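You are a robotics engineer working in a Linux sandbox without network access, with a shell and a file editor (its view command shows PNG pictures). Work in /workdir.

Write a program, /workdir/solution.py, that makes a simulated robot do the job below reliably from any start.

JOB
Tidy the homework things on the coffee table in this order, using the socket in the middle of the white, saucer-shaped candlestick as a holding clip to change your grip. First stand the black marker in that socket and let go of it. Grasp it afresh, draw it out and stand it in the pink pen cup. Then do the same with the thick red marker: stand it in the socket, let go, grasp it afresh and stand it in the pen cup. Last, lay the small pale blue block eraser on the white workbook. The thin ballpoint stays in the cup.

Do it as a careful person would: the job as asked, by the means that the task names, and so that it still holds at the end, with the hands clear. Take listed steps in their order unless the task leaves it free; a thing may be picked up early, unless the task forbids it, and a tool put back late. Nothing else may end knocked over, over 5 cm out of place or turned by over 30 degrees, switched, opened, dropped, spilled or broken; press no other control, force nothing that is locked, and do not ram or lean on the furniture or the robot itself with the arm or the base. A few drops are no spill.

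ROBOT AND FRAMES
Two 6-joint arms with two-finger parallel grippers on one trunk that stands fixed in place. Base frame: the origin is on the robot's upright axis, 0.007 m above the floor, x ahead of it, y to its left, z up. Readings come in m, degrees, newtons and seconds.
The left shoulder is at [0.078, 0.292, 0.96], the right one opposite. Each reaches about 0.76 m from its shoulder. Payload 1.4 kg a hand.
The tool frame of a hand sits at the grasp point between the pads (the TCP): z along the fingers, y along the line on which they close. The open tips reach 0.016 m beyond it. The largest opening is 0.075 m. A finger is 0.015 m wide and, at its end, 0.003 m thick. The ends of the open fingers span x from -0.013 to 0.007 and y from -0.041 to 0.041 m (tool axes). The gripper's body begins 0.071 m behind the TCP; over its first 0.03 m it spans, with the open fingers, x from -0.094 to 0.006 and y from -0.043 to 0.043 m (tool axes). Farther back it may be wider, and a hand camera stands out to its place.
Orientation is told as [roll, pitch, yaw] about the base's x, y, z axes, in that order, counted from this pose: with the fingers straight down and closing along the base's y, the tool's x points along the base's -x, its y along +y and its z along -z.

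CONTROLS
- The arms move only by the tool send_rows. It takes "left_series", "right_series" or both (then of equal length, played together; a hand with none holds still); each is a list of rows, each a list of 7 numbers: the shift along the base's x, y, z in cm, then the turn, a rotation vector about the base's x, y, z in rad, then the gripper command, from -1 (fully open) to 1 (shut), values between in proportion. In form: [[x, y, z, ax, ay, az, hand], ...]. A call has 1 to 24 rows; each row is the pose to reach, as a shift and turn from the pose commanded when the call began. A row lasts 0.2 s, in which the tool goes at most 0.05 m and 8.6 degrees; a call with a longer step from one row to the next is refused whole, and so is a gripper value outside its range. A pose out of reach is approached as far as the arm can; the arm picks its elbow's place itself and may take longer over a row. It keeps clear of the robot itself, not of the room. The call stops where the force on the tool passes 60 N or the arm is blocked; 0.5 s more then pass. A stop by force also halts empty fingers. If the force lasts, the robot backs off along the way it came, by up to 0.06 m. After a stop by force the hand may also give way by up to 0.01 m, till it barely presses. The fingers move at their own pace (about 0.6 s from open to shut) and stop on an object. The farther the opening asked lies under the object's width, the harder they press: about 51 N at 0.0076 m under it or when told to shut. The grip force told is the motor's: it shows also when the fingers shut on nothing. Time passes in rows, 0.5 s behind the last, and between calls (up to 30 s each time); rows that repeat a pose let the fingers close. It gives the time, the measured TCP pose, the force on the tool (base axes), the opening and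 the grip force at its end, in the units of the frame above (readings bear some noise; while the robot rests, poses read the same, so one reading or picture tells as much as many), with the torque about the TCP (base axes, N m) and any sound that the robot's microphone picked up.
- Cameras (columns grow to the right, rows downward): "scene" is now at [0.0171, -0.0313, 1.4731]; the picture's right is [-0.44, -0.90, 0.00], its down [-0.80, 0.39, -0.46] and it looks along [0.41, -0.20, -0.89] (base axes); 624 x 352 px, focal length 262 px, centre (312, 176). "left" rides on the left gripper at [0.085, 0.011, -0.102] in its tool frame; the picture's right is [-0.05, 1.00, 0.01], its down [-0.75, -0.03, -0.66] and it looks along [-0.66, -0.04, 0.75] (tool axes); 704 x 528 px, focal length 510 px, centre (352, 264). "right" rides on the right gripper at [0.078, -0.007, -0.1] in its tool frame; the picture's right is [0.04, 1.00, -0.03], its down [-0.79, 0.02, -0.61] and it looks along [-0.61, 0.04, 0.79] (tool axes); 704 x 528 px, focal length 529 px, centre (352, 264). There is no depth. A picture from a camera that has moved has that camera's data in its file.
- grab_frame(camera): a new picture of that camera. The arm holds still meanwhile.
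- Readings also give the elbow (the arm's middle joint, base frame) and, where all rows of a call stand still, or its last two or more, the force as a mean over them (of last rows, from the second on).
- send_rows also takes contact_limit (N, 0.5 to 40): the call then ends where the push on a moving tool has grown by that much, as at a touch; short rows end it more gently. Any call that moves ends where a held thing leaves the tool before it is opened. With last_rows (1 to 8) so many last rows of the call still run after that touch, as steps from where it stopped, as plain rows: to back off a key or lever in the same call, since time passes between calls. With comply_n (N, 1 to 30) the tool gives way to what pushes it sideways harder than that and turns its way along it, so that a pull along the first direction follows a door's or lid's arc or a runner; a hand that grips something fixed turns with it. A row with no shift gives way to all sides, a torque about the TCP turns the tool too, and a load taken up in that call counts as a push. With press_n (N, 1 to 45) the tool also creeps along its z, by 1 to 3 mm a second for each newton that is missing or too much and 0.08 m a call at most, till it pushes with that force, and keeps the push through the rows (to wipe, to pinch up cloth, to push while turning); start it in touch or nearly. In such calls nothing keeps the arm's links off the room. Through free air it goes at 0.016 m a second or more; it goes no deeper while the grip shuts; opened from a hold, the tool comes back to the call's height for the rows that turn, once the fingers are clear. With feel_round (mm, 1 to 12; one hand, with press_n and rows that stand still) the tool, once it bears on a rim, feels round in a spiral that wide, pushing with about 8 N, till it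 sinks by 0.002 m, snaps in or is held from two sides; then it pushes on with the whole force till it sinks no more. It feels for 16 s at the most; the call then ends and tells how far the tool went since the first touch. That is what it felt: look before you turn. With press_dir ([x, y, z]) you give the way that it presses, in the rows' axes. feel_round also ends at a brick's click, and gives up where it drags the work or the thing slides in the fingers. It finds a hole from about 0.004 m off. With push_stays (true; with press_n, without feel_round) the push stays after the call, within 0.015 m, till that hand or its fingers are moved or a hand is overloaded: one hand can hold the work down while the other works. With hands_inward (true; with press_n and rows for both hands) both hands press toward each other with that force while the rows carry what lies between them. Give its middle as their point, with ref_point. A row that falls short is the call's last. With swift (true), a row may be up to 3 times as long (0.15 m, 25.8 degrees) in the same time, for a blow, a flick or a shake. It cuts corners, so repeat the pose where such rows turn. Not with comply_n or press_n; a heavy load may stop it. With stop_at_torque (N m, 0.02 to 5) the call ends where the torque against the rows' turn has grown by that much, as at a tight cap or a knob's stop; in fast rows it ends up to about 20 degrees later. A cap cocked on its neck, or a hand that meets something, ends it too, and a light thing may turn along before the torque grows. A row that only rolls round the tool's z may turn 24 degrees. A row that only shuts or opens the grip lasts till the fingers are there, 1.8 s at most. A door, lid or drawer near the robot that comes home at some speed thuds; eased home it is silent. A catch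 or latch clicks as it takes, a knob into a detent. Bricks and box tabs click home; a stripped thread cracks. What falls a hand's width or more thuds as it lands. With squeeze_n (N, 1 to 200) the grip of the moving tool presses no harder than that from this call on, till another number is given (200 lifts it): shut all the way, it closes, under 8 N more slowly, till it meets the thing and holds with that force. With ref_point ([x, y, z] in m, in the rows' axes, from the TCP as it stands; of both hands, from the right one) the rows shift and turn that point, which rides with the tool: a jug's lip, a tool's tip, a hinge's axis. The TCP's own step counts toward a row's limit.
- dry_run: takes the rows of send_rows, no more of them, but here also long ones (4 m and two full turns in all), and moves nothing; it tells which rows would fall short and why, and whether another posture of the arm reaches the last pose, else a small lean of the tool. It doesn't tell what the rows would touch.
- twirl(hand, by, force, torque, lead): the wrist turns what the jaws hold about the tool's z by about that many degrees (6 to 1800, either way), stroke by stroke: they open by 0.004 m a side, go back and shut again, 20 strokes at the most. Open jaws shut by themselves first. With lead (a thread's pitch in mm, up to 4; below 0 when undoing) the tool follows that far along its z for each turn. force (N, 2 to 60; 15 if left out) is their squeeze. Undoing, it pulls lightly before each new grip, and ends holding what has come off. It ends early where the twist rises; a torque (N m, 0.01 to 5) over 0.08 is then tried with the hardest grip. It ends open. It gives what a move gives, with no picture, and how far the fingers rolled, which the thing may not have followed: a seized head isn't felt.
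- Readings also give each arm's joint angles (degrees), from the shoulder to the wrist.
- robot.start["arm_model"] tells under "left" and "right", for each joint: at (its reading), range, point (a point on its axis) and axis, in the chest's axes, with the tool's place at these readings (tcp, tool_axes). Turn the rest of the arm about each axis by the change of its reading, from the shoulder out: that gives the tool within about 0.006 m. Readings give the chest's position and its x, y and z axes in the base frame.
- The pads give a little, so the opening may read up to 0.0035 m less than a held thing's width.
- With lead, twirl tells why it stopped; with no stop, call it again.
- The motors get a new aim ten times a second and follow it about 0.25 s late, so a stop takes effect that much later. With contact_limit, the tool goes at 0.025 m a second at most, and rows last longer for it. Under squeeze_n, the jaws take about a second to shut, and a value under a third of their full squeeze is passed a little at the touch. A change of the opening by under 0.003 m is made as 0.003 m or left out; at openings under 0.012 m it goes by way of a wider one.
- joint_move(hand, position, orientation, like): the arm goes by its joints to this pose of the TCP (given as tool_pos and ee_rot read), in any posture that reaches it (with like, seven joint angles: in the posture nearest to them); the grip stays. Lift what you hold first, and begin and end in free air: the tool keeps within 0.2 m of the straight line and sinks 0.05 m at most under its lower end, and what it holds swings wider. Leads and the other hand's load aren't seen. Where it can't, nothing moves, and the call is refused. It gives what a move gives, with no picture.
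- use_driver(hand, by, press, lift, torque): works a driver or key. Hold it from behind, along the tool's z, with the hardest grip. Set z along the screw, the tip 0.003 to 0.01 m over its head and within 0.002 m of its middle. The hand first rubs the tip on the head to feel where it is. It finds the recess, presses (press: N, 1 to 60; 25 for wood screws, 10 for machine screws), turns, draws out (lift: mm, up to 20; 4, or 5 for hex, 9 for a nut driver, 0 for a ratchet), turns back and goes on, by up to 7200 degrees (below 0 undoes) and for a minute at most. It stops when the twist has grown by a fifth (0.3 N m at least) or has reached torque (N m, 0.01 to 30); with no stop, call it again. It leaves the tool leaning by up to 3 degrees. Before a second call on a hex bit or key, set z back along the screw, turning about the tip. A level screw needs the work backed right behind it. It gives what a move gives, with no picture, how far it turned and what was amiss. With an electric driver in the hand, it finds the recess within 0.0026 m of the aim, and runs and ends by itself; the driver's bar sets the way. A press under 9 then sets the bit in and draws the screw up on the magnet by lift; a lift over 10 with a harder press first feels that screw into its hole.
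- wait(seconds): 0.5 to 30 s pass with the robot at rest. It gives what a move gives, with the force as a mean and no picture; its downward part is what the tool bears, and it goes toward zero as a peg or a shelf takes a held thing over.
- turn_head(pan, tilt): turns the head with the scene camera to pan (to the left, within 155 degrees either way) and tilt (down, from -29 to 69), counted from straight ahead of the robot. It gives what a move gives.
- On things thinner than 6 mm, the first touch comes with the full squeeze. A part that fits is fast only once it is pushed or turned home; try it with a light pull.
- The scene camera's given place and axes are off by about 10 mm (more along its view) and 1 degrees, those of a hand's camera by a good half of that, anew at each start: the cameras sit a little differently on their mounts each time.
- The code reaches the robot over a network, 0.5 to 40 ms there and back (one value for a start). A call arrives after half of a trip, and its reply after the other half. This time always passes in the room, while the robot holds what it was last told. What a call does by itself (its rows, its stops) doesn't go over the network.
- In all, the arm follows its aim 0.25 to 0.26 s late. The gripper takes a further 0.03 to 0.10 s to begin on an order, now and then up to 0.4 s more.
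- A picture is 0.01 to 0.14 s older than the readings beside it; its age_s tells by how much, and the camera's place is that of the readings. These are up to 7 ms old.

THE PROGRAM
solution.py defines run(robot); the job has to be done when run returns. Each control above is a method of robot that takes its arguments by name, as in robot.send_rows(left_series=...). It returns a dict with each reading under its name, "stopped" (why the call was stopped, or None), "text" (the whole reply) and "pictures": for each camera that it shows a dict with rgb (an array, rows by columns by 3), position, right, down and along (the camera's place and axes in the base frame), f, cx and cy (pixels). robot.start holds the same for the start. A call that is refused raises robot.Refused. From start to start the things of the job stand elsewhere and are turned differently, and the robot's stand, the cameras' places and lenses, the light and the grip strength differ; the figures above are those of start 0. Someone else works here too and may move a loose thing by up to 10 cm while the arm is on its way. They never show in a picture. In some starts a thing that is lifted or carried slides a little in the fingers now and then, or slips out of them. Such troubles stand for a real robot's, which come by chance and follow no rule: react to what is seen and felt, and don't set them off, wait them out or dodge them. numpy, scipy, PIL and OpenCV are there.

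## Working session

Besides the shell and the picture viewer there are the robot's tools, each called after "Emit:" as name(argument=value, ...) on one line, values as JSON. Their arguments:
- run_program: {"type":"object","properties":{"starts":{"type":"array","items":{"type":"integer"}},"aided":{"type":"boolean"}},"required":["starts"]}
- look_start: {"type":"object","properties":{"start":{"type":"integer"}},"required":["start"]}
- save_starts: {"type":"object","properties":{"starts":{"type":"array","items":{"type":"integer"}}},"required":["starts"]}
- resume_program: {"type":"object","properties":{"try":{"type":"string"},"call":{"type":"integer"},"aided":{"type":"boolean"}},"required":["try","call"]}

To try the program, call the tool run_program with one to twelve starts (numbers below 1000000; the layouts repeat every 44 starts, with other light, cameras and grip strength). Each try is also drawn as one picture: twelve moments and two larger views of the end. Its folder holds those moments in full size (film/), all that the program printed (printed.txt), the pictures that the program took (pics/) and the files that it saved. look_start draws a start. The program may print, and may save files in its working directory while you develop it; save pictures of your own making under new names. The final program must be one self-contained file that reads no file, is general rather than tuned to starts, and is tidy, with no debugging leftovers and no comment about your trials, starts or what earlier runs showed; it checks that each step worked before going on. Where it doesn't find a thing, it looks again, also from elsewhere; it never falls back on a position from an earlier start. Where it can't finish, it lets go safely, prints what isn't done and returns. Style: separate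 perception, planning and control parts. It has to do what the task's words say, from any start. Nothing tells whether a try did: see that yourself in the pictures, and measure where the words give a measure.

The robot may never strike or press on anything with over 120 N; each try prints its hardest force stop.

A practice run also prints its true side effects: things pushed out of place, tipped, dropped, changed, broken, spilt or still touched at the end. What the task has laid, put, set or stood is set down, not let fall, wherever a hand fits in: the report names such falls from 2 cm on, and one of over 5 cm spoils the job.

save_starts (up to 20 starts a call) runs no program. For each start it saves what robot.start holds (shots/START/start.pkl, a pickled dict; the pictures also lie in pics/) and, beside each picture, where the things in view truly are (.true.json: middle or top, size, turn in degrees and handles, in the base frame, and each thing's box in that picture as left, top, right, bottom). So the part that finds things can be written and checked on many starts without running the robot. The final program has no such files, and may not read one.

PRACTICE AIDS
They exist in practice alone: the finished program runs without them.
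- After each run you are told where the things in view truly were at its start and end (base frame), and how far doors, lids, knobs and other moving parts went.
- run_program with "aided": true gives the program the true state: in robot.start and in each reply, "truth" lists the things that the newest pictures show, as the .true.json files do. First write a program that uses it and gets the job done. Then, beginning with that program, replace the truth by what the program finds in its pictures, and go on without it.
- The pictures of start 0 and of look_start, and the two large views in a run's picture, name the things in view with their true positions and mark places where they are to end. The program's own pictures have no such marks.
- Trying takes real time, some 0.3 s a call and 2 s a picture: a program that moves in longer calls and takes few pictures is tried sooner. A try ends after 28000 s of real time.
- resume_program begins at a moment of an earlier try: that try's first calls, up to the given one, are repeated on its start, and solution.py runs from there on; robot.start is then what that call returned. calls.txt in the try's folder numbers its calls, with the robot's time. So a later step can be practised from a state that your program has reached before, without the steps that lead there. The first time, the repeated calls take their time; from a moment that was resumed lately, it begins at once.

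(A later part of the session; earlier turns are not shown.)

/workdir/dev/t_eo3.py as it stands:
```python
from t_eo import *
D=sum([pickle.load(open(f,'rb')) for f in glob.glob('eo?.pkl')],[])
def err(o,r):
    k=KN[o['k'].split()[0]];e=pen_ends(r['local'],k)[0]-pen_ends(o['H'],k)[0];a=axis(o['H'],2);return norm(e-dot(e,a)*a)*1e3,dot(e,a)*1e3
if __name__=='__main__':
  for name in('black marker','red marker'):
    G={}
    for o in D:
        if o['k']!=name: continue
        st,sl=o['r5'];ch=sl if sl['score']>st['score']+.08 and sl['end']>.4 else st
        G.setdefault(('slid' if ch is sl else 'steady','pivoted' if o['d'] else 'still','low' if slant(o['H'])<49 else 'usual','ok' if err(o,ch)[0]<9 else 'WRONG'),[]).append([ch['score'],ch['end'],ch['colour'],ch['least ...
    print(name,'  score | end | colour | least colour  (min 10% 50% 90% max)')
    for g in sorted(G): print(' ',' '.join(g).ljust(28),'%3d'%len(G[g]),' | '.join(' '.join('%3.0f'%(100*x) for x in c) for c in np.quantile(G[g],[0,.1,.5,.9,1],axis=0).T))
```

```bash
cd /workdir/dev && cat parts/p6_job*
```

```text
# ======================================================================================
# The job
# ======================================================================================

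GOOD_PLAN = 0.004
# Where to feel for the socket: (distance, degrees from the way that the fingers point).
FEELING_ROUND = [(0, 0), (0, 0), (0.006, 180), (0.006, 0), (0.012, 180), (0.006, 120), (0.006, -120),
                 (0.006, 60), (0.006, -60), (0.012, 0)]


class Scout:
    """Looks about with the head and the hands, and keeps the world up to date."""

    def __init__(self, robot, arms, world):
        self.robot, self.arms, self.world = robot, arms, world

    def travel(self, arm, joints):
        """Take an arm to these joints by a clear way, with the other arm parked."""
        if norm(arm.other.joints() - parked(arm.other.side)) > 0.3 and norm(joints - parked(arm.side)) > 0.3:
            self.travel(arm.other, parked(arm.other.side))
        space = Space(arm, self.world, other_stays=True)
        for _ in range(4):
            waypoints, clearance = space.route(arm.joints(), joints)
            if clearance > min(0, space.clearance(arm.joints())) - 0.003:
                return arm.follow(waypoints)
        raise Setback(f'the {arm.side} arm has no clear way')

    def go(self, arm, pose):
        self.travel(arm, arm.joints_for(pose))

    def rise(self, arm):
        """Lift a hand straight out from among the things."""
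        lifts = np.arange(0, 0.19, 0.02)
        poses = shift(times(lifts, Z)) @ arm.pose()
        joints = arm.joints_for(poses)
        merit = np.minimum(Space(arm, self.world).clearance(joints), 0.035)
        if arm.load:
            merit += 0.01 * np.minimum(lifts, 0.06)
        margin = arm.linkage().margin(joints)
        best = np.where(margin > min(margin[0], 0) - 0.002, merit, -1).argmax()
        if best:
            arm.glide(poses[best])

    def park(self):
        for arm in sorted(self.arms.values(), key=lambda arm: -arm.pose()[2, 3]):
            if norm(arm.joints() - parked(arm.side)) > 0.3:
                self.travel(arm, parked(arm.side))

    def scene_view(self, toward=None):
        if toward is not None:
            self.robot.turn_head(pan=float(np.arctan2(toward[1], toward[0]) / DEG), tilt=66)
        view = SceneView(self.robot.grab_frame(camera='scene')['pictures']['scene'], self.world.scene_mount)
        stand = [(STAND_EDGE_X, -0.4), (STAND_EDGE_X, 0.4), (-0.1, 0.4), (-0.1, -0.4)]
        view.hide(view.project(np.c_[stand, [STAND_Z] * 4]), margin=1)
        for arm in self.arms.values():
            links = [origin(f) for f in arm.linkage().frames(arm.joints())]
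            for link, radius in zip(zip(links, links[1:]), (0.04, 0.04, 0.04, 0.035)):
                distance = norm(np.mean(link, 0) - origin(view.camera()))
                view.hide(view.project(np.array(link)), margin=int(radius / distance * view.focal))
        return view

    def survey(self):
        """Find the things roughly with the head camera, beginning with the cup."""
        world = self.world
        self.park()
        for pan in (0, -40, 40, -80, 80):
            view = self.scene_view(heading(pan * DEG))
            cup = world.detect(view, CUP, 0.5 * heading(pan * DEG), 0.45)
            candlestick = cup and world.detect(view, CANDLESTICK, cup.position(), 0.3, least=0.4)
            if candlestick:
                break
        else:
            raise Setback('the pen cup and the candlestick are not in sight')
        others = [world.detect(view, kind, cup.position(), radius, least=0.55)
                  for kind, radius in ((WORKBOOK, 0.48), (ERASER, 0.33), (RED, 0.3))]
        for found in filter(None, [cup, candlestick, *others]):
            world.sighted(found, view, same_within=0)
        world.refine()
        self.calibrate(self.nearest_arm(world.things[CANDLESTICK].position()))
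        world.supported += [world.things[kind].position() for kind in (CUP, CANDLESTICK)]
        return True

    def glance(self, kind):
        """Where the head camera sees a thing, if it does."""
        world = self.world
        if kind is BLACK:
            return None
        if not any(arm.load for arm in self.arms.values()):
            self.park()
        view = self.scene_view(world.last_place[CUP])
        found = world.detect(view, kind, world.last_place[CUP], 0.5, least=0.45)
        return found and found.position()

    def nearest_arm(self, point):
        """The arm to look at a point with: one that is at work anyway, unless it is much farther."""
        def effort(arm):
            busy = norm(arm.joints() - parked(arm.side)) > 0.3
            return (norm((point - origin(arm.linkage().root)) * LEVEL)
                    - 0.1 * arm.calibration.done - 0.08 * busy - bool(arm.load))

        return min(self.arms.values(), key=effort)

    def calibrate(self, arm):
        """Learn an arm's errors from views of its fingers, the candlestick and the cup."""
        if arm.calibration.done:
            return
        world, views = self.world, []
        before = world.things[CANDLESTICK].position()
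        arm.open()
        for joints in plan_calibration(arm, world, 6):
            self.travel(arm, joints)
            views.append(arm.look())
        world.sightings += fit_fingers(views)
        seen = 0
        for view in views:
            view.hide_hand()
            for kind in (CANDLESTICK, CUP):
                found = world.detect(view, kind, world.things[kind].position(), 0.09, UNSURE_LIFTS)
                seen += bool(found) and world.sighted(found, view, same_within=np.inf) < 0.15
        world.refine()
        world.shift_pens(world.things[CANDLESTICK].position() - before)
        if seen < 6:
            raise Setback(f'the {arm.side} camera did not see the candlestick and the cup')
        arm.calibration.done = True

    def look_at(self, points, **wishes):
        arm = self.nearest_arm(points.mean(0))
        self.calibrate(arm)
        self.travel(arm, plan_view(arm, self.world, points, **wishes))
        return arm.look()

    def check(self, view, kind, centre=None, radius=0.12, same_within=0.01):
        """Look for a resting thing in a picture; gives how far it is from its believed place."""
        world = self.world
        detect = world.detect_pen if isinstance(kind, Pen) else world.detect
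        found = detect(view, kind, world.things[kind].position() if centre is None else centre, radius)
        if not found:
            return np.nan
        gap = world.sighted(found, view, same_within)
        world.refine()
        return gap

    def in_place(self, view, kind):
        """Whether a picture shows a thing where it is believed to be; if not, that belief stays."""
        known = self.world.things[kind]
        found = self.world.detect(view, kind, known.position(), 0.03)
        if not found or ground_gap(found, known) > 0.008:
            return False
        self.world.sighted(found, view, same_within=np.inf)
        self.world.refine()
        return True

    def areas(self, kind):
        """Where to search for a thing, the likeliest place first."""
        places = self.world.last_place
        yield places.get(kind, places.get(RED if kind is BLACK else None))
        yield self.glance(kind)
        back = np.arctan2(-places[CUP][1], -places[CUP][0])
        for angle in (25, -25, 80, -80, 150, -150):
            yield places[CUP] + 0.21 * heading(back + angle * DEG)

    def search(self, kind, area):
        """Look over a part of the table for a resting thing; gives the view."""
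        area = np.r_[area[:2], self.world.table.height()]
        view = self.look_at(area + disc(0.15, 0.045), distances=(0.35, 0.52))
        self.check(view, kind, area, 0.2)
        return view

    def confirm(self, kind, views):
        """Look at a thing where it is believed to be, till pictures from two sides agree on its place."""
        gap = np.inf
        while gap >= 0.012 and len(views) < 4:
            views.append(self.look_at(outskirts(self.world.things[kind]), unlike=views[-1:],
                                      distances=(0.22, 0.42 + 0.12 * (kind is WORKBOOK))))
            gap = self.check(views[-1], kind)
        neighbour = kind is BLACK and self.world.things.get(RED)
        if neighbour and Outline(neighbour, views[-1]).visible.mean() > 0.6:
            self.check(views[-1], RED)
        return gap < 0.012

    def see_on_paper(self):
        """Look from several sides whether the eraser lies where it was laid."""
        views = []
        for _ in range(3):
            views.append(self.look_at(outskirts(self.world.things[ERASER]), tilts=(18, 40), unlike=views))
            if self.world.shows_on_paper(views[-1]):
                return True
        return False

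    def find(self, kind):
        """Look for a resting thing where it is believed to be, then elsewhere."""
        world = self.world
        areas, area = (area for area in self.areas(kind) if area is not None), None
        while True:
            with contextlib.suppress(OutOfSight):
                views = [] if area is None else [self.search(kind, area)]
                if kind in world.things and self.confirm(kind, views):
                    world.supported.append(world.things[kind].position())
                    return True
            if kind not in (CUP, CANDLESTICK):
                world.things.pop(kind, None)
            area = next(areas, None)
            if area is None:
                return False

    def require(self, kind):
        """Find a thing anew; of the cup, also how the pens lean in it."""
        if not self.find(kind):
            raise Setback(f'the {kind.name} is not to be found')
        if kind is CUP:
            self.find_standing(BALLPOINT, CUP)

    def find_standing(self, pen, holder):
        """Look from several sides at how the pens lean in a holder; tells whether this one is there."""
        world = self.world
        points = lathe((0.05, 0.01), (0.04, 0.12), (0.05, 0.2))[::3]
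        tilts = (6, 26) if holder is CUP else (24, 45)
        centre, views = world.things[holder].position(), []
        for _ in range(6):
            views.append(self.look_at(world.things[holder].position() + points, distances=(0.27, 0.4),
                                      tilts=tilts, unlike=views))
            if self.check(views[-1], holder, centre) > 0.01:
                del views[:-1]
            if len(views) > 1 and pen in world.sight_standing(views, pen, holder):
                return True
            if len(views) == 4:
                break
        return False

    def locate(self, pen, holders):
        """In which of these holders a marker stands (None: it lies on the table).

        Till it is seen elsewhere, the arms keep clear of the holder that it last stood in.
        """
        world = self.world
        believed, known = world.holder_of(pen), world.things.get(pen)
        try:
            for holder in sorted(holders, key=lambda holder: holder is not believed):
                if self.find_standing(pen, holder) if holder else self.find(pen):
                    return holder
                world.things.pop(pen, None)
                world.shunned = believed
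        finally:
            world.shunned = None
            if believed and pen not in world.things:
                known.carrier, world.things[pen] = world.things[believed], known
        if believed is not CUP:
            raise Setback(f'the {pen.name} is not to be found')
        print(f'The {pen.name} was let go in the cup and is nowhere else, but is not plainly seen there.')
        return CUP


class Insertion:
    """Brings the lower end of a held marker into the socket, by sight and then by touch."""

    def __init__(self, arm, world):
        self.arm, self.world = arm, world
        self.stance = plan_socket_stance(arm, world)
        self.socket, self.grasped = world.things[CANDLESTICK], arm.load
        self.socket_seen, self.views, self.depths, self.rimless_spots = False, [], [], 0

    def above(self, height, offset=0.0):
        """The tool's pose with the marker's end this high over the socket's floor."""
        return shift(self.socket.position() + offset) @ self.stance @ shift(height * Z) @ self.arm.load.grip()

    def outward(self, degrees):
        """A level direction, counted from the way that the fingers point."""
        return heading(degrees * DEG + np.arctan2(*axis(self.above(0), 2)[1::-1]))

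    def look(self, radius):
        """Measure socket and marker anew; once seen, the socket is looked for within this radius."""
        view = self.arm.look()
        found = self.world.detect_socket(view, self.socket, radius if self.socket_seen else 0.016)
        if found:
            self.socket, self.socket_seen = found, True
        if not self.depths:
            self.views.append(view)
            self.arm.load = measure_held(self.grasped, self.views)

    def sinks_at(self, offset):
        """Lower the marker this far from where the socket is seen; tells whether it gets past the rim."""
        arm, depths = self.arm, self.depths
        way, mouth = -axis(self.stance, 2), SOCKET_TOP - SOCKET_FLOOR
        rim = -min([-mouth, *depths])
        if depths:
            arm.glide(shift(-(depths[-1] + rim + 0.025) * way) @ arm.pose())
        arm.descend_to(self.above(rim + 0.015, offset))
        self.look(0.008 if depths else 0.003)
        arm.descend_to(self.above(rim + 0.008, offset))
        depth = arm.touch_down(self.above(mouth, offset), 0.012, way) - mouth
        depths.append(depth if depth < np.inf else arm.touch_down(self.above(0, offset), 0.022, way))
        if depths[-1] == np.inf:
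            raise BadGrip(f'the {arm.load.kind.name} did not meet the candlestick')
        return depths[-1] > np.clip(min(depths) + 0.018, -0.018, -0.009)

    def hole_at(self, distance, degrees):
        """An end that isn't well seen may also sink beside the socket; only the hole has a rim on both sides."""
        here, beyond, before = times(distance + np.array([0, 0.013, -0.013]), self.outward(degrees))
        if not self.sinks_at(here):
            return False
        load = self.arm.load
        if load.well_seen and (not distance or load.end_clearness > 0.5):
            return True
        untried = [beyond] if distance else [beyond, before]
        if not any(map(self.sinks_at, untried)):
            return self.sinks_at(here)
        self.rimless_spots += 1
        if self.rimless_spots > 1:
            raise BadGrip(f'the {load.kind.name} comes down beside the socket')
        return False

    def find_hole(self):
        return any(itertools.starmap(self.hole_at, FEELING_ROUND))


class Hands:
    """Takes things up and puts them down."""

    def __init__(self, arms, world, scout):
        self.arms, self.world, self.scout = arms, world, scout
        self.doubted, self.lowered_into_cup, self.taken_anew = {}, [], []
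        self.picked_at = None  # the load's footing and grip, if it comes from the table

    def expect(self, seen, kind):
        """Break off for a new look at a thing that isn't seen, unless such a look found it unmoved."""
        position = self.world.things[kind].position()
        if not seen and norm(position - self.doubted.get(kind, np.inf)) > 0.012:
            self.doubted[kind] = position
            raise Setback(f'the {kind.name} is not seen where it was')

    def pick(self, arm, kind, grip):
        """Take a resting thing off the table."""
        world, scout = self.world, self.scout
        opening = pick_opening(world, kind, grip)
        scout.calibrate(arm)
        scout.go(arm, shift(0.06 * Z) @ footing(world.things[kind]) @ grip)
        if kind is ERASER:
            self.expect(scout.check(arm.look(), kind, radius=0.025, same_within=0.02) < 0.02, kind)
        else:
            self.expect(world.track_pen(arm.look(), kind), kind)
        arm.open(opening)
        goal = footing(world.things[kind]) @ grip
        arm.misses.append(goal)
        arm.approach(goal, -Z, (0.04, 0.027, 0.01))
        beyond = -0.001 if kind is ERASER else 0.008
        depth = min(arm.touch_down(goal, beyond), beyond)
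        if depth < -0.009:
            raise Setback(f'the fingers did not get down beside the {kind.name}')
        pose = shift(-depth * Z) @ world.things[kind].pose()
        if kind is not ERASER:
            world.things[kind].guess = shift(-depth * Z) @ world.things[kind].guess
            self.expect(world.track_pen(arm.look(), kind), kind)
        arm.grasp(kind, pose)
        arm.misses.clear()
        self.picked_at = footing(world.things.pop(kind)), grip
        arm.glide(shift(0.05 * Z) @ arm.pose())

    def lay(self, arm, spot, grip):
        """Set the load down on a footing and let go."""
        kind = arm.load.kind
        arm.approach(spot @ grip, -Z, [0.03])
        arm.touch_down(spot @ grip, beyond=0.025)
        arm.open(arm.opening + 0.018)
        self.world.put(kind, spot)
        self.world.last_place[kind] = origin(spot)
        arm.glide(shift(0.06 * Z) @ arm.pose())
        arm.open()

    def lay_on_table(self, arm, spot, grip):
        self.scout.go(arm, shift(0.05 * Z) @ spot @ grip)
        self.lay(arm, spot, grip)

    def fetch(self, kind, grips):
        """Take a thing in one of these grips; if none is in reach, only lay it where one will be."""
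        merit, arm, grip = plan_pick(self.arms, self.world, kind, grips)
        relay = plan_relay(self.arms, self.world, kind, grips) if merit < GOOD_PLAN else [-1]
        if max(merit, relay[0]) < -0.02:
            raise Setback(f'the {kind.name} cannot be reached')
        if merit > relay[0] - 0.002:
            self.pick(arm, kind, grip)
            return arm
        _, arm, first_grip, spot, grip = relay
        self.pick(arm, kind, first_grip)
        self.lay_on_table(arm, spot, grip)
        return None

    def let_stand(self, arm, holder, opening):
        """Let go of a marker whose lower end is down in a holder, and draw the hand back."""
        world, pen = self.world, arm.load.kind
        stance = shift(-world.things[holder].position()) @ arm.pose() @ inverse(arm.load.grip())
        arm.open(opening)
        world.put(holder, footing(world.things[holder]))
        world.things[pen] = world.standing(pen, holder, origin(stance), axis(stance, 2))
        world.last_place[pen] = world.things[holder].position()
        arm.glide(shift(0.025 * Z) @ arm.pose() @ shift(-0.05 * Z))
        self.scout.rise(arm)
        arm.open()

    def stand_in_socket(self, arm):
        """Look at a held marker against several grounds, then lower it into the socket and let go."""
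        insertion, pen = Insertion(arm, self.world), arm.load.kind
        for pose in plan_asides(arm, self.world, insertion.above(0.1), 0.05, 3):
            self.scout.go(arm, pose)
            insertion.look(0.016)
        self.scout.go(arm, insertion.above(0.1))
        insertion.look(0.008)
        arm.descend_to(insertion.above(0.065, 0.008 * insertion.outward(0)))
        insertion.look(0.003)
        self.expect(insertion.socket_seen, CANDLESTICK)
        if self.picked_at and arm.load.score < 0.3 and self.taken_anew.count(pen) < 2:
            self.taken_anew.append(pen)
            raise BadGrip(f'the {pen.name} is not seen in the fingers as it was grasped')
        if not insertion.find_hole():
            raise Setback(f'the {pen.name} did not go into the socket')
        self.let_stand(arm, CANDLESTICK, FULLY_OPEN)

    def regrasp(self, pen):
        """Grasp the marker in the socket afresh and draw it out."""
        world, scout = self.world, self.scout
        merit, arm, grip = plan_regrasp(self.arms, world, pen)
        if merit < -0.015:
            raise Setback(f'the {pen.name} cannot be taken from the socket to the cup')
        scout.calibrate(arm)
        scout.go(arm, lower_end(world.things[pen]) @ grip @ shift(-0.06 * Z))
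        view = arm.look()
        holder_shows = Outline(world.things[CANDLESTICK], view).visible.mean() > 0.4
        if holder_shows:
            self.expect(scout.in_place(view, CANDLESTICK), CANDLESTICK)
        self.expect(world.track_pen(view, pen) or holder_shows, pen)
        arm.open(0.045)
        foot = lower_end(world.things[pen])
        arm.approach(foot @ grip, axis(foot @ grip, 2), (0.035, 0.012, 0))
        arm.grasp(pen, world.things[pen].pose())
        del world.things[pen]
        self.picked_at = None
        world.put(CANDLESTICK, footing(world.things[CANDLESTICK]))
        pivot = world.things[CANDLESTICK].position() + 0.02 * Z
        upright = shift(pivot) @ swing(axis(foot, 2), Z) @ shift(-pivot) @ arm.pose()
        arm.glide(shift(0.008 * Z) @ upright, pace=0.3)
        arm.approach(shift(0.06 * Z) @ upright, Z, (0.045, 0.03, 0))
        return arm

    def stand_in_cup(self, arm):
        """Look at a held marker against several grounds, then lower it to the cup's floor and let go.

        A marker that has slid in the fingers meets the floor early, so each further attempt allows for more.
        """
        world, scout, pen = self.world, self.scout, arm.load.kind
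        stance = plan_cup_stance(arm, world)

        def above(height):
            return shift(world.things[CUP].position()) @ stance @ shift(height * Z) @ arm.load.grip()

        views = []
        for pose in plan_asides(arm, world, above(CUP_HOVER), 0.07, 2) + [above(CUP_HOVER)]:
            scout.go(arm, pose)
            views.append(arm.look())
        arm.load = measure_held(arm.load, views)
        cup_shows = Outline(world.things[CUP], views[-1]).visible.mean() >= 0.4
        view = views[-1] if cup_shows else scout.scene_view()
        self.expect(scout.check(view, CUP, radius=0.05) < 0.015, CUP)
        arm.descend_to(above(CUP_TOP + 0.005))
        allowance = min(0.014 + 0.014 * self.lowered_into_cup.count(pen), 0.04)
        self.lowered_into_cup.append(pen)
        if not -allowance < arm.touch_down(above(0), 0.045, -axis(stance, 2)) < np.inf:
            raise Setback(f'the {pen.name} did not go down to the bottom of the cup')
        self.let_stand(arm, CUP, 0.035)

    def lay_on_workbook(self, arm):
        world, scout = self.world, self.scout
        spots, dislike = workbook_spots(world)
        _, spot, grip = plan_laying(arm, world, spots, dislike, without=[WORKBOOK])
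        scout.go(arm, shift(0.06 * Z) @ spot @ grip)
        self.expect(scout.check(scout.scene_view(), WORKBOOK, radius=0.04) < 0.02, WORKBOOK)
        self.lay(arm, spot, grip)

    def put_down(self, arm):
        """Get rid of a load safely: on a free spot, else where it was taken from, else right beneath."""
        spots, room = free_spots(self.world, arm.load.kind, 600)
        merit, spot, grip = plan_laying(arm, self.world, spots, np.maximum(0.025 - room, 0))
        try:
            if merit > -0.002:
                self.lay_on_table(arm, spot, grip)
            elif self.picked_at:
                self.lay_on_table(arm, *self.picked_at)
            else:
                self.stand_in_socket(arm)
        except Setback:
            if arm.load:
                arm.touch_down(arm.pose(), beyond=0.2)
                arm.open()

    def recover(self):
        """After a setback, get both hands free and clear."""
        for arm in self.arms.values():
            self.scout.rise(arm)
            if arm.load:
                self.put_down(arm)
                self.scout.rise(arm)
            if arm.lost:
                self.world.last_place.update([arm.lost])
                arm.lost = None
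            arm.open()


class Job:
    """Looks at how far each part of the job has got, and takes the next step from there."""

    def __init__(self, robot):
        self.arms = {side: Arm(robot, side) for side in SIDES}
        self.arms['left'].other, self.arms['right'].other = self.arms['right'], self.arms['left']
        self.world = World()
        self.scout = Scout(robot, self.arms, self.world)
        self.hands = Hands(self.arms, self.world, self.scout)
        self.stood_in_socket = set()

    def persist(self, advance, setbacks=7):
        """Advance a part of the job till it is seen to be done."""
        troubled = False
        for _ in range(20):
            try:
                if troubled:
                    self.hands.recover()
                troubled, done = False, advance()
                self.hands.doubted.clear()
                if done:
                    return
            except Setback as setback:
                troubled, setbacks = True, setbacks - 1
                if not setbacks:
                    raise
                print(f'Trying again: {setback}.')
        raise Setback('too many attempts')

    def deliver(self, arm, put, target, attempts=4):
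        """Put a load in its place, looking at that place again after a failure."""
        for left in reversed(range(attempts)):
            try:
                return put(arm)
            except Setback as setback:
                if not left or not arm.load or isinstance(setback, BadGrip):
                    raise
                print(f'Trying again: {setback}.')
                self.scout.rise(arm)
                self.scout.require(target)

    def look_over_table(self):
        for kind in (ERASER, RED, WORKBOOK):
            self.scout.find(kind)
        self.scout.find_standing(BALLPOINT, CUP)
        return True

    def advance_marker(self, pen):
        scout, hands = self.scout, self.hands
        holder = scout.locate(pen, [CANDLESTICK] + [CUP] * (pen in self.stood_in_socket) + [None])
        if holder is CANDLESTICK:
            self.stood_in_socket.add(pen)
            scout.require(CUP)
            self.deliver(hands.regrasp(pen), hands.stand_in_cup, CUP)
        elif holder is None:
            arm = hands.fetch(pen, grips_for_socket(self.arms, self.world, pen))
            if arm:
                self.deliver(arm, hands.stand_in_socket, CANDLESTICK)
        return holder is CUP

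    def advance_eraser(self):
        scout, hands, world = self.scout, self.hands, self.world

        def laid():
            return ERASER in world.things and world.on_workbook(world.things[ERASER].corners())

        scout.require(WORKBOOK)
        if not (laid() and scout.see_on_paper()):
            scout.require(ERASER)
        if laid():
            return True
        arm = hands.fetch(ERASER, grips_for_workbook(self.arms, world))
        if arm:
            self.deliver(arm, hands.lay_on_workbook, WORKBOOK)
        return False

    def review(self):
        """See that the cup still stands where it was filled; if in doubt, look for the markers in it."""
        scout = self.scout
        scout.park()
        if not scout.check(scout.scene_view(self.world.last_place[CUP]), CUP, radius=0.05) < 0.015:
            scout.require(CUP)
            for pen in (BLACK, RED):
                if not scout.find_standing(pen, CUP):
                    raise Setback(f'the {pen.name} is no longer seen in the cup')
        return True

    def withdraw(self):
        self.hands.recover()
        self.scout.park()
        return True

    def run(self):
        parts = {'find the table': self.scout.survey,
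                 'look over the things': self.look_over_table,
                 'stand the black marker in the cup': lambda: self.advance_marker(BLACK),
                 'stand the red marker in the cup': lambda: self.advance_marker(RED),
                 'lay the eraser on the workbook': self.advance_eraser,
                 'leave the markers standing in the cup': self.review}
        try:
            for name in list(parts):
                self.persist(parts[name])
                del parts[name]
        except Setback as setback:
            print(f'Not done, as {setback}:', '; '.join(parts) + '.')
        try:
            self.persist(self.withdraw, setbacks=4)
        except Setback as setback:
            print(f'The hands are not drawn back, as {setback}.')


def run(robot):
    Job(robot).run()
```

```bash
cd /workdir/dev && cat parts/p3_world*; cat sheet.py seq.py build.sh
```

```text
# ======================================================================================
# Perception, 4: where the things are
# ======================================================================================

UNSURE_LIFTS = (-0.05, -0.025, 0.0, 0.025, 0.05)


def pen_ends(pose, pen):
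    """The plain end and the cap end."""
    return place(pose, np.outer([-0.5, 0.5], pen.length * Z))


def run_together(a, b):
    """Whether two pens would take up the same room over a good part of their length."""
    spine = np.linspace(*pen_ends(a.pose(), a.kind), 20)
    return (segment_distance(spine, *pen_ends(b.pose(), b.kind)) < 0.012).mean() > 0.3


def footing(body):
    """The level frame under a resting thing."""
    pose = body.pose() @ inverse(body.kind.rest)
    return shift(origin(pose)) @ turn(np.arctan2(pose[1, 0], pose[0, 0]) * Z)


def ways_to_stand(pen, holder):
    """Places of the lower end, and directions, that a pen can take in a holder."""
    if holder is CANDLESTICK:
        slopes = disc(0.64, 0.011)
        return times(SOCKET_FLOOR + 0.006 * norm(slopes), Z) - 0.013 * slopes, unit(Z + slopes)
    feet, tops = (disc(radius - pen.radius + 0.003, 0.003) for radius in (CUP_FLOOR_RADIUS, CUP_TOP_RADIUS))
    if pen is BALLPOINT:
        tops = (CUP_TOP_RADIUS - pen.radius) * heading(np.arange(0, 360, 3) * DEG)
    foot, top = grid(range(len(feet)), range(len(tops)))
    return feet[foot] + CUP_FLOOR * Z, unit(tops[top] - feet[foot] + (CUP_TOP - CUP_FLOOR) * Z)


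class World:
    """The things' places and the cameras' errors, adjusted together over all sightings."""

    def __init__(self):
        self.table = Table()
        self.things = {}
        self.sightings = []
        self.supported, self.last_place = [], {}
        self.shunned = None  # a holder in which a marker may stand unseen
        self.scene_mount = Unknown(0.01, 0.01, 0.015, *[1 * DEG] * 3)

    def on_workbook(self, points):
        if WORKBOOK not in self.things:
            return False
        offsets = place(inverse(footing(self.things[WORKBOOK])), np.atleast_2d(points))
        return bool(np.all(abs(offsets[:, :2]) < WORKBOOK.extent()[:2] / 2))

    def resting(self, kind, position, yaw, play, lift=0.0):
        """A thing that rests on the table or the workbook; play is how far its height may seem off."""
        on_paper = kind in (BLACK, RED, ERASER) and self.on_workbook(position)
        lift = lift + on_paper * WORKBOOK.extent()[2]
        guess = shift(position * LEVEL + lift * Z) @ turn(yaw * Z) @ kind.rest
        if isinstance(kind, Pen):
            sigma = [play, 0.03, 0.03, 0.2, 0.7 * DEG, 0]
        else:
            sigma = [0.03, 0.03, play, 3 * play, 3 * play, 0.2 * (len(kind.yaws) > 1)]
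        body = Body(kind, self.table, guess, sigma)
        if on_paper:
            body.cue = CUE_ON_PAPER[kind.cue]
        return body

    def detect(self, view, kind, centre, radius, lifts=(0.0,), least=0.45):
        """Search the table round a point for a resting thing, in one picture."""
        play = 0.02 if lifts is UNSURE_LIFTS else 0.005
        guesses = []
        for lift in lifts:
            guesses += sweep(view, lambda at, yaw: self.resting(kind, at, yaw, play, lift),
                             centre, radius, 5 if len(lifts) == 1 else 2)
        return best_fit(guesses, [view], least)

    def detect_pen(self, view, pen, centre, radius):
        """Search the table round a point for a lying marker, in one picture."""
        rival, rest = self.things.get(RED) if pen is BLACK else None, view.duplicate()
        if rival:
            rest.hide(Outline(rival, view).pixels, margin=4)
        guesses = sweep(rest, lambda at, yaw: self.resting(pen, at, yaw, 0.003), centre, radius, 10)
        found = []
        for base in map(footing, guesses + [self.things[pen]] if pen in self.things else guesses):
            for flip in (0, np.pi):
                body = self.resting(pen, origin(base), turn_of(base)[2] + flip, 0.003)
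                found.append(climb(body, [view], ACROSS_FINELY, LENGTHWISE, ACROSS, LENGTHWISE,
                                   ACROSS_FINELY, SHIFT_FINELY))
        found = [body for body in found if pen_colour(body, [view]) > 0.55]
        return most_alike([body for body in found if not (rival and run_together(body, rival))], 0.48)

    def track_pen(self, view, pen):
        """Refine a marker's place sideways from a picture of a part of it; tells whether it is there."""
        known = self.things[pen]
        lying = known.carrier is self.table
        body = Body(pen, known.carrier, known.local(), [0.002, 0.002, 0.003, DEG, DEG, 0])
        if not lying:
            x, y, _ = origin(inverse(body.pose()) @ view.camera())
            body.guess = body.guess @ turn(np.arctan2(y, x) * Z)
        climb(body, [view], ACROSS, {SLIDE: (0.012, 0.0006)}, ACROSS_FINELY)
        flanks, marks = pen_edges(body, view)
        body.error.value[SLIDE] = 0
        there = np.nansum(flanks) > 0.45 * max(2, np.isfinite(flanks).sum()) and not np.all(marks < 0.25)
        if there and lying:
            farther = Body(pen, self.table, body.local(), np.ones(6))
            there = climb(farther, [view], {SLIDE: (0.11, 0.0008)}).score < body.score + 0.04
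        if there and pen_colour(body, [view]) >= 0.5:
            self.things[pen] = body
        return self.things[pen] is body

    def detect_socket(self, view, known, radius):
        """Find the candlestick near a known place by its hole, where little else of it shows."""
        x, y, _ = origin(view.camera()) - known.position()
        facing = shift(origin(known.local())) @ turn(np.arctan2(y, x) * Z)
        found = Body(CANDLESTICK, self.table, facing, [radius / 2, radius / 2, 0, 0, 0, 0])
        parts = [found, Body(SOCKET, found, np.eye(4), np.zeros(6))]
        outlines = [Outline(part, view) for part in parts]
        offsets = np.linspace(-radius, radius, 41)
        found.error.value = np.stack(grid(offsets, offsets, 0, 0, 0, 0), -1)
        support = sum(outline.support(3).mean(-1) for outline in outlines)
        found.error.value = found.error.value[(support - 4 * norm(found.error.value)).argmax()]
        fit(parts, [view], [found.error], reaches=(3, 2, 2))
        rim, hole = (Outline(part, view) for part in parts)
        view.known_edges.append(hole.pixels)
        return found if max(rim.score(), hole.score()) > 0.5 else None

    def put(self, kind, base):
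        """Believe from now on that a thing rests at this footing, whatever was sighted before."""
        self.things[kind] = self.resting(kind, origin(base), turn_of(base)[2], 0.001)
        for pen in self.pens_in(kind):
            pen.carrier = self.things[kind]

    def sighted(self, found, view, same_within):
        """Take in a detection; gives how far the thing is from where it was believed to be."""
        kind, known = found.kind, self.things.get(found.kind)
        gap = ground_gap(found, known) if known else np.inf
        self.last_place[kind] = found.position()
        if isinstance(kind, Pen):
            self.things[kind] = found
            return gap
        if gap > same_within:
            self.put(kind, footing(found))
        elif len(kind.yaws) > 1 and dot(axis(footing(found), 0), axis(footing(known), 0)) < 0:
            found = reverse(found)
        outline, = fit([found], [view], [found.error], reaches=(2.5, 2))
        outline.body = self.things[kind]
        outline.weights *= 1.0 if kind is CANDLESTICK else 0.4
        self.sightings.append(outline)
        return gap

    def refine(self):
        """Adjust everything to all sightings, and drop those that don't agree with the rest."""
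        while self.sightings:
            unknowns = list(dict.fromkeys(u for s in self.sightings for u in s.unknowns()))
            adjust(self.sightings, unknowns, tolerance=1000, rounds=3)
            errors = [np.average(s.misfit() ** 2, weights=s.weights + 1e-9) for s in self.sightings]
            if max(errors) < 2.5 ** 2:
                return
            del self.sightings[np.argmax(errors)]

    def shift_pens(self, offset):
        """Lying pens have no part in the adjustment; this lets them follow what it has shifted."""
        for kind, body in self.things.items():
            if isinstance(kind, Pen) and body.carrier is self.table:
                body.guess = shift(offset * LEVEL) @ body.guess

    def standing(self, pen, holder, foot, lean):
        """A pen that stands in a holder, with its lower end at foot (holder's axes)."""
        guess = shift(foot + lean * pen.length / 2) @ swing(Z, lean)
        sigma = [0.004, 0.004, 0.0015, 2.5 * DEG, 2.5 * DEG, 0]
        return Body(pen, self.things[holder], guess, sigma)

    def detect_standing(self, views, pen, holder):
        """Find how a pen stands in the socket or in the cup."""
        def rough_promise(feet, leans):
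            trials = self.standing(pen, holder, feet, leans)
            return pen_contrast(trials, views) * (pen_colour(trials, views, 0.15) > 0.4)

        feet, leans = ways_to_stand(pen, holder)
        promise = in_batches(rough_promise, feet, leans)
        short_list = np.argsort(-promise)[:1000]
        feet, leans = feet[short_list], leans[short_list]
        promise = promise[short_list] * pen_likeness(self.standing(pen, holder, feet, leans), views)
        found = []
        for _ in range(6):
            best = promise.argmax()
            found.append(climb(self.standing(pen, holder, feet[best], leans[best]), views,
                               *[PITCH_FINELY, ACROSS_FINELY, SHIFT_FINELY] * 2))
            promise[norm(leans - leans[best]) < 0.04] = 0
        found = [body for body in found if pen_colour(body, views, 0.15) > 0.4]
        return most_alike(found, 0.33 + 0.4 / len(views))

    def sight_standing(self, views, pen, holder):
        """Update the pens believed to be in a holder, and this one; gives those that are seen.

        Each pen that is found is masked, so that its edges don't pass for those of the next.
        """
        seen, views = [], [view.duplicate() for view in views]
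        for kind in (BLACK, RED, BALLPOINT):
            found = (kind is pen or self.holder_of(kind) is holder) and self.detect_standing(views, kind, holder)
            if found:
                self.things[kind] = found
                seen.append(kind)
                for view in views:
                    view.hide(Outline(found, view).pixels, margin=2)
        return seen

    def shows_on_paper(self, view):
        """Whether blue shows where the eraser is believed to be; its sunlit sides look like paper."""
        rim = Outline(self.things[ERASER], view).pixels
        inside, around = (rim.mean(0) + np.multiply.outer(scales, rim - rim.mean(0))
                          for scales in (np.linspace(0.3, 1.1, 9), [1.6, 2]))
        blueness = view.cue('blue on white')[0]
        paper = np.quantile(sample(blueness, around), 0.8)
        return ((sample(blueness, inside) > paper + 3) & view.shows(inside)).mean() > 0.06

    def holder_of(self, kind):
        return getattr(getattr(self.things.get(kind), 'carrier', None), 'kind', None)

    def pens_in(self, holder):
        return [body for kind, body in self.things.items() if self.holder_of(kind) is holder]

    def capsules(self, without=()):
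        """The things as obstacles: (one end, other end, radius)."""
        found = []
        if self.shunned:
            found.append((*[self.things[self.shunned].position() + 0.125 * Z] * 2, 0.53 * BLACK.length))
        for kind, body in self.things.items():
            pose = body.pose()
            if kind in without:
                continue
            if self.holder_of(kind) is CANDLESTICK and not body.score:  # not yet seen, it may lean any way
                found.append((*[origin(pose) + 0.01 * Z] * 2, 0.53 * kind.length))
            elif isinstance(kind, Pen):
                found.append((*pen_ends(pose, kind), kind.radius))
            elif kind is CUP:
                found.append((*place(pose, np.outer([0.03, 0.1], Z)), 0.046))
                if BALLPOINT not in self.things:
                    found.append((*place(pose, np.outer([0.13, 0.13], Z)), 0.068))
            elif kind is CANDLESTICK:
                found.append((*place(pose, np.outer([-0.05, -0.05], Z)), 0.09))
            elif kind is ERASER:
                found.append((*place(pose, np.outer([-0.022, 0.022], X) + 0.013 * Z), 0.018))
            else:
                for y in np.linspace(-0.093, 0.093, 7):
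                    found.append((*place(pose, np.outer([-0.138, 0.138], X) + y * Y), 0.017))
        return found


def reverse(body):
    """The same resting thing, turned end for end."""
    rest = body.kind.rest
    guess = body.local() @ inverse(rest) @ turn(np.pi * Z) @ rest
    return Body(body.kind, body.carrier, guess, body.error.sigma)


def ground_gap(a, b):
    """How far apart two estimates of a resting thing are; along a pen it counts less."""
    change = inverse(footing(b)) @ footing(a)
    weights = [0.4, 1, 0] if isinstance(a.kind, Pen) else LEVEL
    return norm(origin(change) * weights) + 0.3 * a.kind.extent().max() * abs(change[1, 0])
# per run: the second picture after each long series of moves (a marker set down and let go)
import os,sys
from PIL import Image, ImageDraw
rows=[]
for run in sys.argv[1:]:
    d='/workdir/runs/%s_start%s'%tuple(run.split('_'))
    L=[l.split() for l in open(d+'/calls.txt')]
    pics=sorted(p for p in os.listdir(d+'/pics') if p.endswith('.png'))[3:]
    idx=[int(l[0]) for l in L if l[3]=='grab_frame']
    sel=[pics[k+1] for k in range(1,len(idx)-1) if idx[k]-idx[k-1]>=19]
    rows.append((run,d,sel[-6:]+[pics[-1]]))
W,H=264,198
im=Image.new('RGB',(W*max(len(r[2]) for r in rows),H*len(rows)));D=ImageDraw.Draw(im)
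for j,(run,d,sel) in enumerate(rows):
    for i,p in enumerate(sel):
        im.paste(Image.open(d+'/pics/'+p).resize((W,H),Image.LANCZOS),(i*W,j*H));D.text((i*W+2,j*H+2),run+' '+p[:3],fill='yellow')
im.save('/workdir/dev/m.png')
import os,sys,glob
d=glob.glob('/workdir/runs/%s_start%s'%tuple(sys.argv[1].split('_')))[0]
L=[l.split() for l in open(d+'/calls.txt')]
pics=sorted(p for p in os.listdir(d+'/pics') if p.endswith('.png'))
if len(sys.argv)>2:
    from PIL import Image
    ns=[p for n in sys.argv[2:] for p in pics if p.startswith('%03d_'%int(n))]
    w=2 if len(ns)<=4 else 3; s=(704,528) if len(ns)<=2 else (528,396)
    im=Image.new('RGB',(s[0]*w,s[1]*((len(ns)+w-1)//w)))
    for i,n in enumerate(ns): im.paste(Image.open(d+'/pics/'+n).resize(s),((i%w)*s[0],(i//w)*s[1]))
    im.save('/workdir/dev/m.png'); sys.exit()
k=3;out=[];t0=0
for l in L:
    t=float(l[1])
    if l[3]=='grab_frame':
        out.append('[%s %s]'%(l[0],pics[k][:5])); k+=1
    else: out.append('.' if t-t0<1.05 else '%.0f'%(t-t0))
    t0=t
print(''.join(out))
#!/bin/sh
cd /workdir/dev; cat parts/p*.py > ../solution.py; [ "$1" = final ] || cat devtail.py >> ../solution.py; python3 -c "exec(open('../solution.py').read())"
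```

```bash
cd /workdir/dev && python3 sheet.py 064_6440; ls -la m.png
```

```text
-rw-r--r-- 1 agent agent 556878 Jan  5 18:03 m.png
```

View /workdir/dev/m.png

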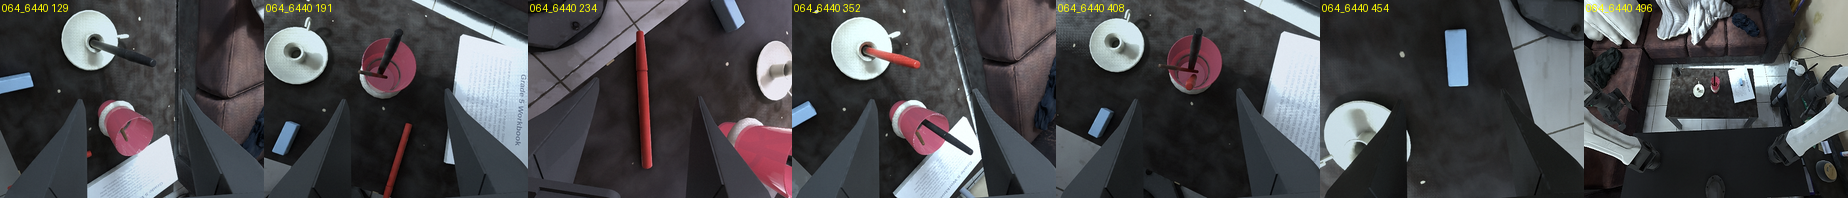

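```bash
cd /workdir/dev && python3 seq.py 065_6462 | tail -c 1500; python3 seq.py 065_6462 439 441 443 445; ls /workdir/runs/065_start6462
```

```text
80_l]11[245 282_l]5[247 285_l]3[249 287_l]7.[252 290_l]21111.....[263 301_l]31263[269 308_l]2[271 310_l]3[273 312_l]2[275 314_l]31[278 318_l]41[281 321_l]51.......1.....2225[301 342_l]5[303 344_l]4[305 346_l]4[307 348_l]4[309 351_l]6[311 353_l]5[313 355_l]93[316 358_l]22113111122[328 371_l]2[330 373_l]2[332 375_l]211..................1212[358 402_l]3[360 404_l]6[362 406_l]6[364 408_l]5[366 411_l]21111...31264[380 425_s]21......12152[394 439_l]4[396 441_l]3[398 443_l]2[400 445_l]2[402 447_l]3[404 450_l]531[408 454_s]51[411 457_l]6.[414 460_l]62[417 463_l]5[419 465_l]5[421 467_l]4[423 469_l]4[425 472_l]5[427 474_l]2[429 476_l]6..[433 480_s]62[436 483_l]3[438 485_l]5[440 487_l]5[442 489_l]3[444 491_l]5[446 493_l]4[448 495_l]5[450 497_l]4[452 500_l]3[454 502_l]4[456 504_l]4[458 506_l]4[460 508_l]64.[464 512_s]61[467 515_l]62[470 518_l]6[472 520_l]62[475 523_l]5[477 525_l]5[479 527_l]4[481 529_l]4[483 532_l]3[485 534_l]64.[489 538_s]62[492 541_l]62[495 544_l]2[497 546_l]4[499 548_l]4[501 550_l]63[504 553_l]4[506 555_l]4[508 557_l]5[510 560_l]4[512 562_l]521[516 566_s]3[518 568_l]62[521 571_l]2[523 573_l]4[525 575_l]5[527 577_l]4[529 579_l]5[531 581_l]2[533 583_l]5[535 585_l]63[538 588_l]5[540 591_l]62.[544 595_s]62[547 598_l]61[550 601_l]5[552 603_l]6[554 605_l]3[556 607_l]5[558 609_l]5[560 611_l]5[562 613_l]62[565 616_l]4[567 619_l]5[569 621_l]4[571 623_l]6.[574 626_l]2[576 628_l]6.[579 631_s]62[582 634_l]62[585 637_l]4[587 639_l]5[589 641_l]5[591 643_l]4[593 645_l]3[595 647_l]6
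calls.txt
film
film.png
log.pkl
pics
printed.txt
routes.pkl
solution.py
trace.txt
use.txt
views.pkl
```

View /workdir/dev/m.png

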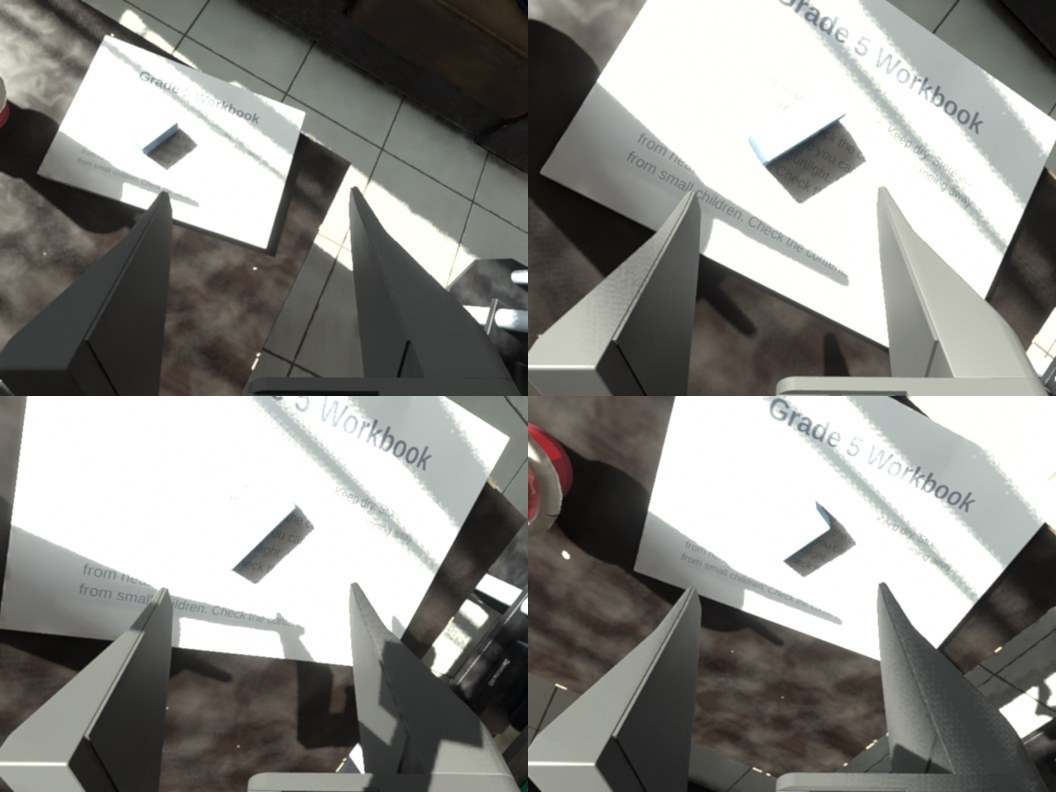

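```bash
cd /workdir/dev && cat devtail.py | head -120; cat t_eo4.py | head -60; grep -n "CUE_ON_PAPER\|blue on white" parts/*
```

```text
# ---- dev only
import pickle, time, traceback
LOG, TRACE = [], []
class Tap:
    def __init__(s, robot):
        s.r, s.start, s.Refused = robot, robot.start, robot.Refused
        s.log('start', {}, robot.start)
    def log(s, name, k, r):
        LOG.append((name, k, {**r, 'pictures': {c: {a: b for a, b in p.items() if a != 'rgb'} for c, p in r.get('pictures', {}).items()}}))
    def __getattr__(s, name):
        def call(**k):
            _flush()
            r = getattr(s.r, name)(**k); s.log(name, k, r); return r
        return call
def _short(a):
    if isinstance(a, Kind): return a.name
    if isinstance(a, Arm): return a.side
    if isinstance(a, Body): return '%s:%.2f' % (a.kind.name, getattr(a, 'score', -1))
    if isinstance(a, (float, np.floating)): return '%.4f' % a
    if isinstance(a, (bool, np.bool_, str)) or a is None: return str(a)
    if isinstance(a, tuple): return ' '.join(filter(None, map(_short, a)))
    if isinstance(a, np.ndarray) and a.shape == (3,): return str(a.round(2))
    return ''
DEPTH = [0]
def _trace(owner, name):
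    f = owner[name] if isinstance(owner, dict) else getattr(owner, name)
    def g(*a, **k):
        i = len(TRACE); TRACE.append('%3d %s%s(%s)' % (len(LOG) - 1, ' ' * DEPTH[0], name, _short(a))); DEPTH[0] += 1
        try:
            r = f(*a, **k); TRACE[i] += ' -> ' + _short(r) if r is not None or name.startswith('detect') else ''; return r
        except Setback as e:
            TRACE[i] += ' !! %s' % e; raise
        finally: DEPTH[0] -= 1
    owner.__setitem__(name, g) if isinstance(owner, dict) else setattr(owner, name, g)
for _o, _ns in ((Job, [n for n in vars(Job) if n[0] != '_' and n != 'run']), (Scout, 'survey check find find_standing locate glance see_on_paper'.split()), (World, [n for n in vars(World) if n[:5] in ('detec', 'track')]),
                (Arm, ['touch_down', 'grasp']), (globals(), ['plan_pick', 'plan_relay', 'plan_regrasp', 'measure_held'])):
    for _n in _ns: _trace(_o, _n)
VIEWS, PEND, JOB, PRIOR = [], [], [], {}
def _flush():
    while PEND and JOB:
        a, v, i = PEND.pop(); W = JOB[0].world
        if not i: continue
        th = {k.name: (b.pose(), b.carrier is W.table) for k, b in W.things.items()}
        VIEWS.append(dict(i=i, v=v, done=False, side=a.side, q=v.joints, prior=a.load and PRIOR[a.side], load=a.load and (a.load.kind.name, a.load.local()), f=v.focal, opening=v.opening, esize=ERASER.size.value,
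                          npic=sum(len(r['pictures']) for _, _, r in LOG[1:i + 1])))
        for o in VIEWS:
            if not o['done']: o.update(cam=o['v'].camera(), tool=o['v'].tool(), h=W.table.height(), things=th, done=a.calibration.done)
            if o['done']: o['v'] = None
def _wrap(owner, name, after):
    f = getattr(owner, name)
    def g(s, *a, **k):
        r = f(s, *a, **k); after(s, r); return r
    setattr(owner, name, g)
_wrap(Arm, 'look', lambda s, v: PEND.append((s, v, len(LOG) - 1)))
_wrap(Arm, 'grasp', lambda s, r: PRIOR.__setitem__(s.side, (s.load.local(), len(LOG) - 1)))
_wrap(Job, '__init__', lambda s, r: JOB.append(s))
_run = run
def run(robot):
    try: _run(Tap(robot))
    except Exception: print(traceback.format_exc()[-700:])
    finally:
        _flush(); pickle.dump([{k: v for k, v in o.items() if k != 'v'} for o in VIEWS], open('views.pkl', 'wb'))
        pickle.dump(LOG, open('log.pkl', 'wb')); open('trace.txt', 'w').write('\n'.join(TRACE) + '\n')
        import resource; open('use.txt', 'w').write('%d MB %d s\n' % (resource.getrusage(0).ru_maxrss // 1024, time.process_time()))
from t_eo3 import *
import collections
for least,col in((0,0),(.36,.6),(.40,.6),(.42,.63)):
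    C=collections.Counter()
    for o in D:
        st,sl=o['r5'];k=KN[o['k'].split()[0]];far=norm(pen_ends(sl['local'],k)[0]-pen_ends(st['local'],k)[0])>.012
        ch=sl if sl['score']>st['score']+.08 and sl['end']>.4 and (not far or sl['score']>least and sl['colour']>col) else st
        C['pivoted' if o['d'] else 'still','ok' if err(o,ch)[0]<9 else 'WRONG '+('slid' if ch is sl else 'steady'),'trusted' if ch['score']>.37 else 'felt']+=1
    print(least,col,'; '.join('%s %d'%(' '.join(g),n) for g,n in sorted(C.items())))
parts/p2_fit.py:196:    'blue on white': (lambda r, g, b: np.log((b + 15) / (r + 15)) / 0.02, 0.9),
parts/p2_fit.py:199:CUE_ON_PAPER = {'blue': 'blue on white', 'bluish': 'dark', 'red': 'red'}
parts/p3_world.py:67:            body.cue = CUE_ON_PAPER[kind.cue]
parts/p3_world.py:215:        blueness = view.cue('blue on white')[0]
```

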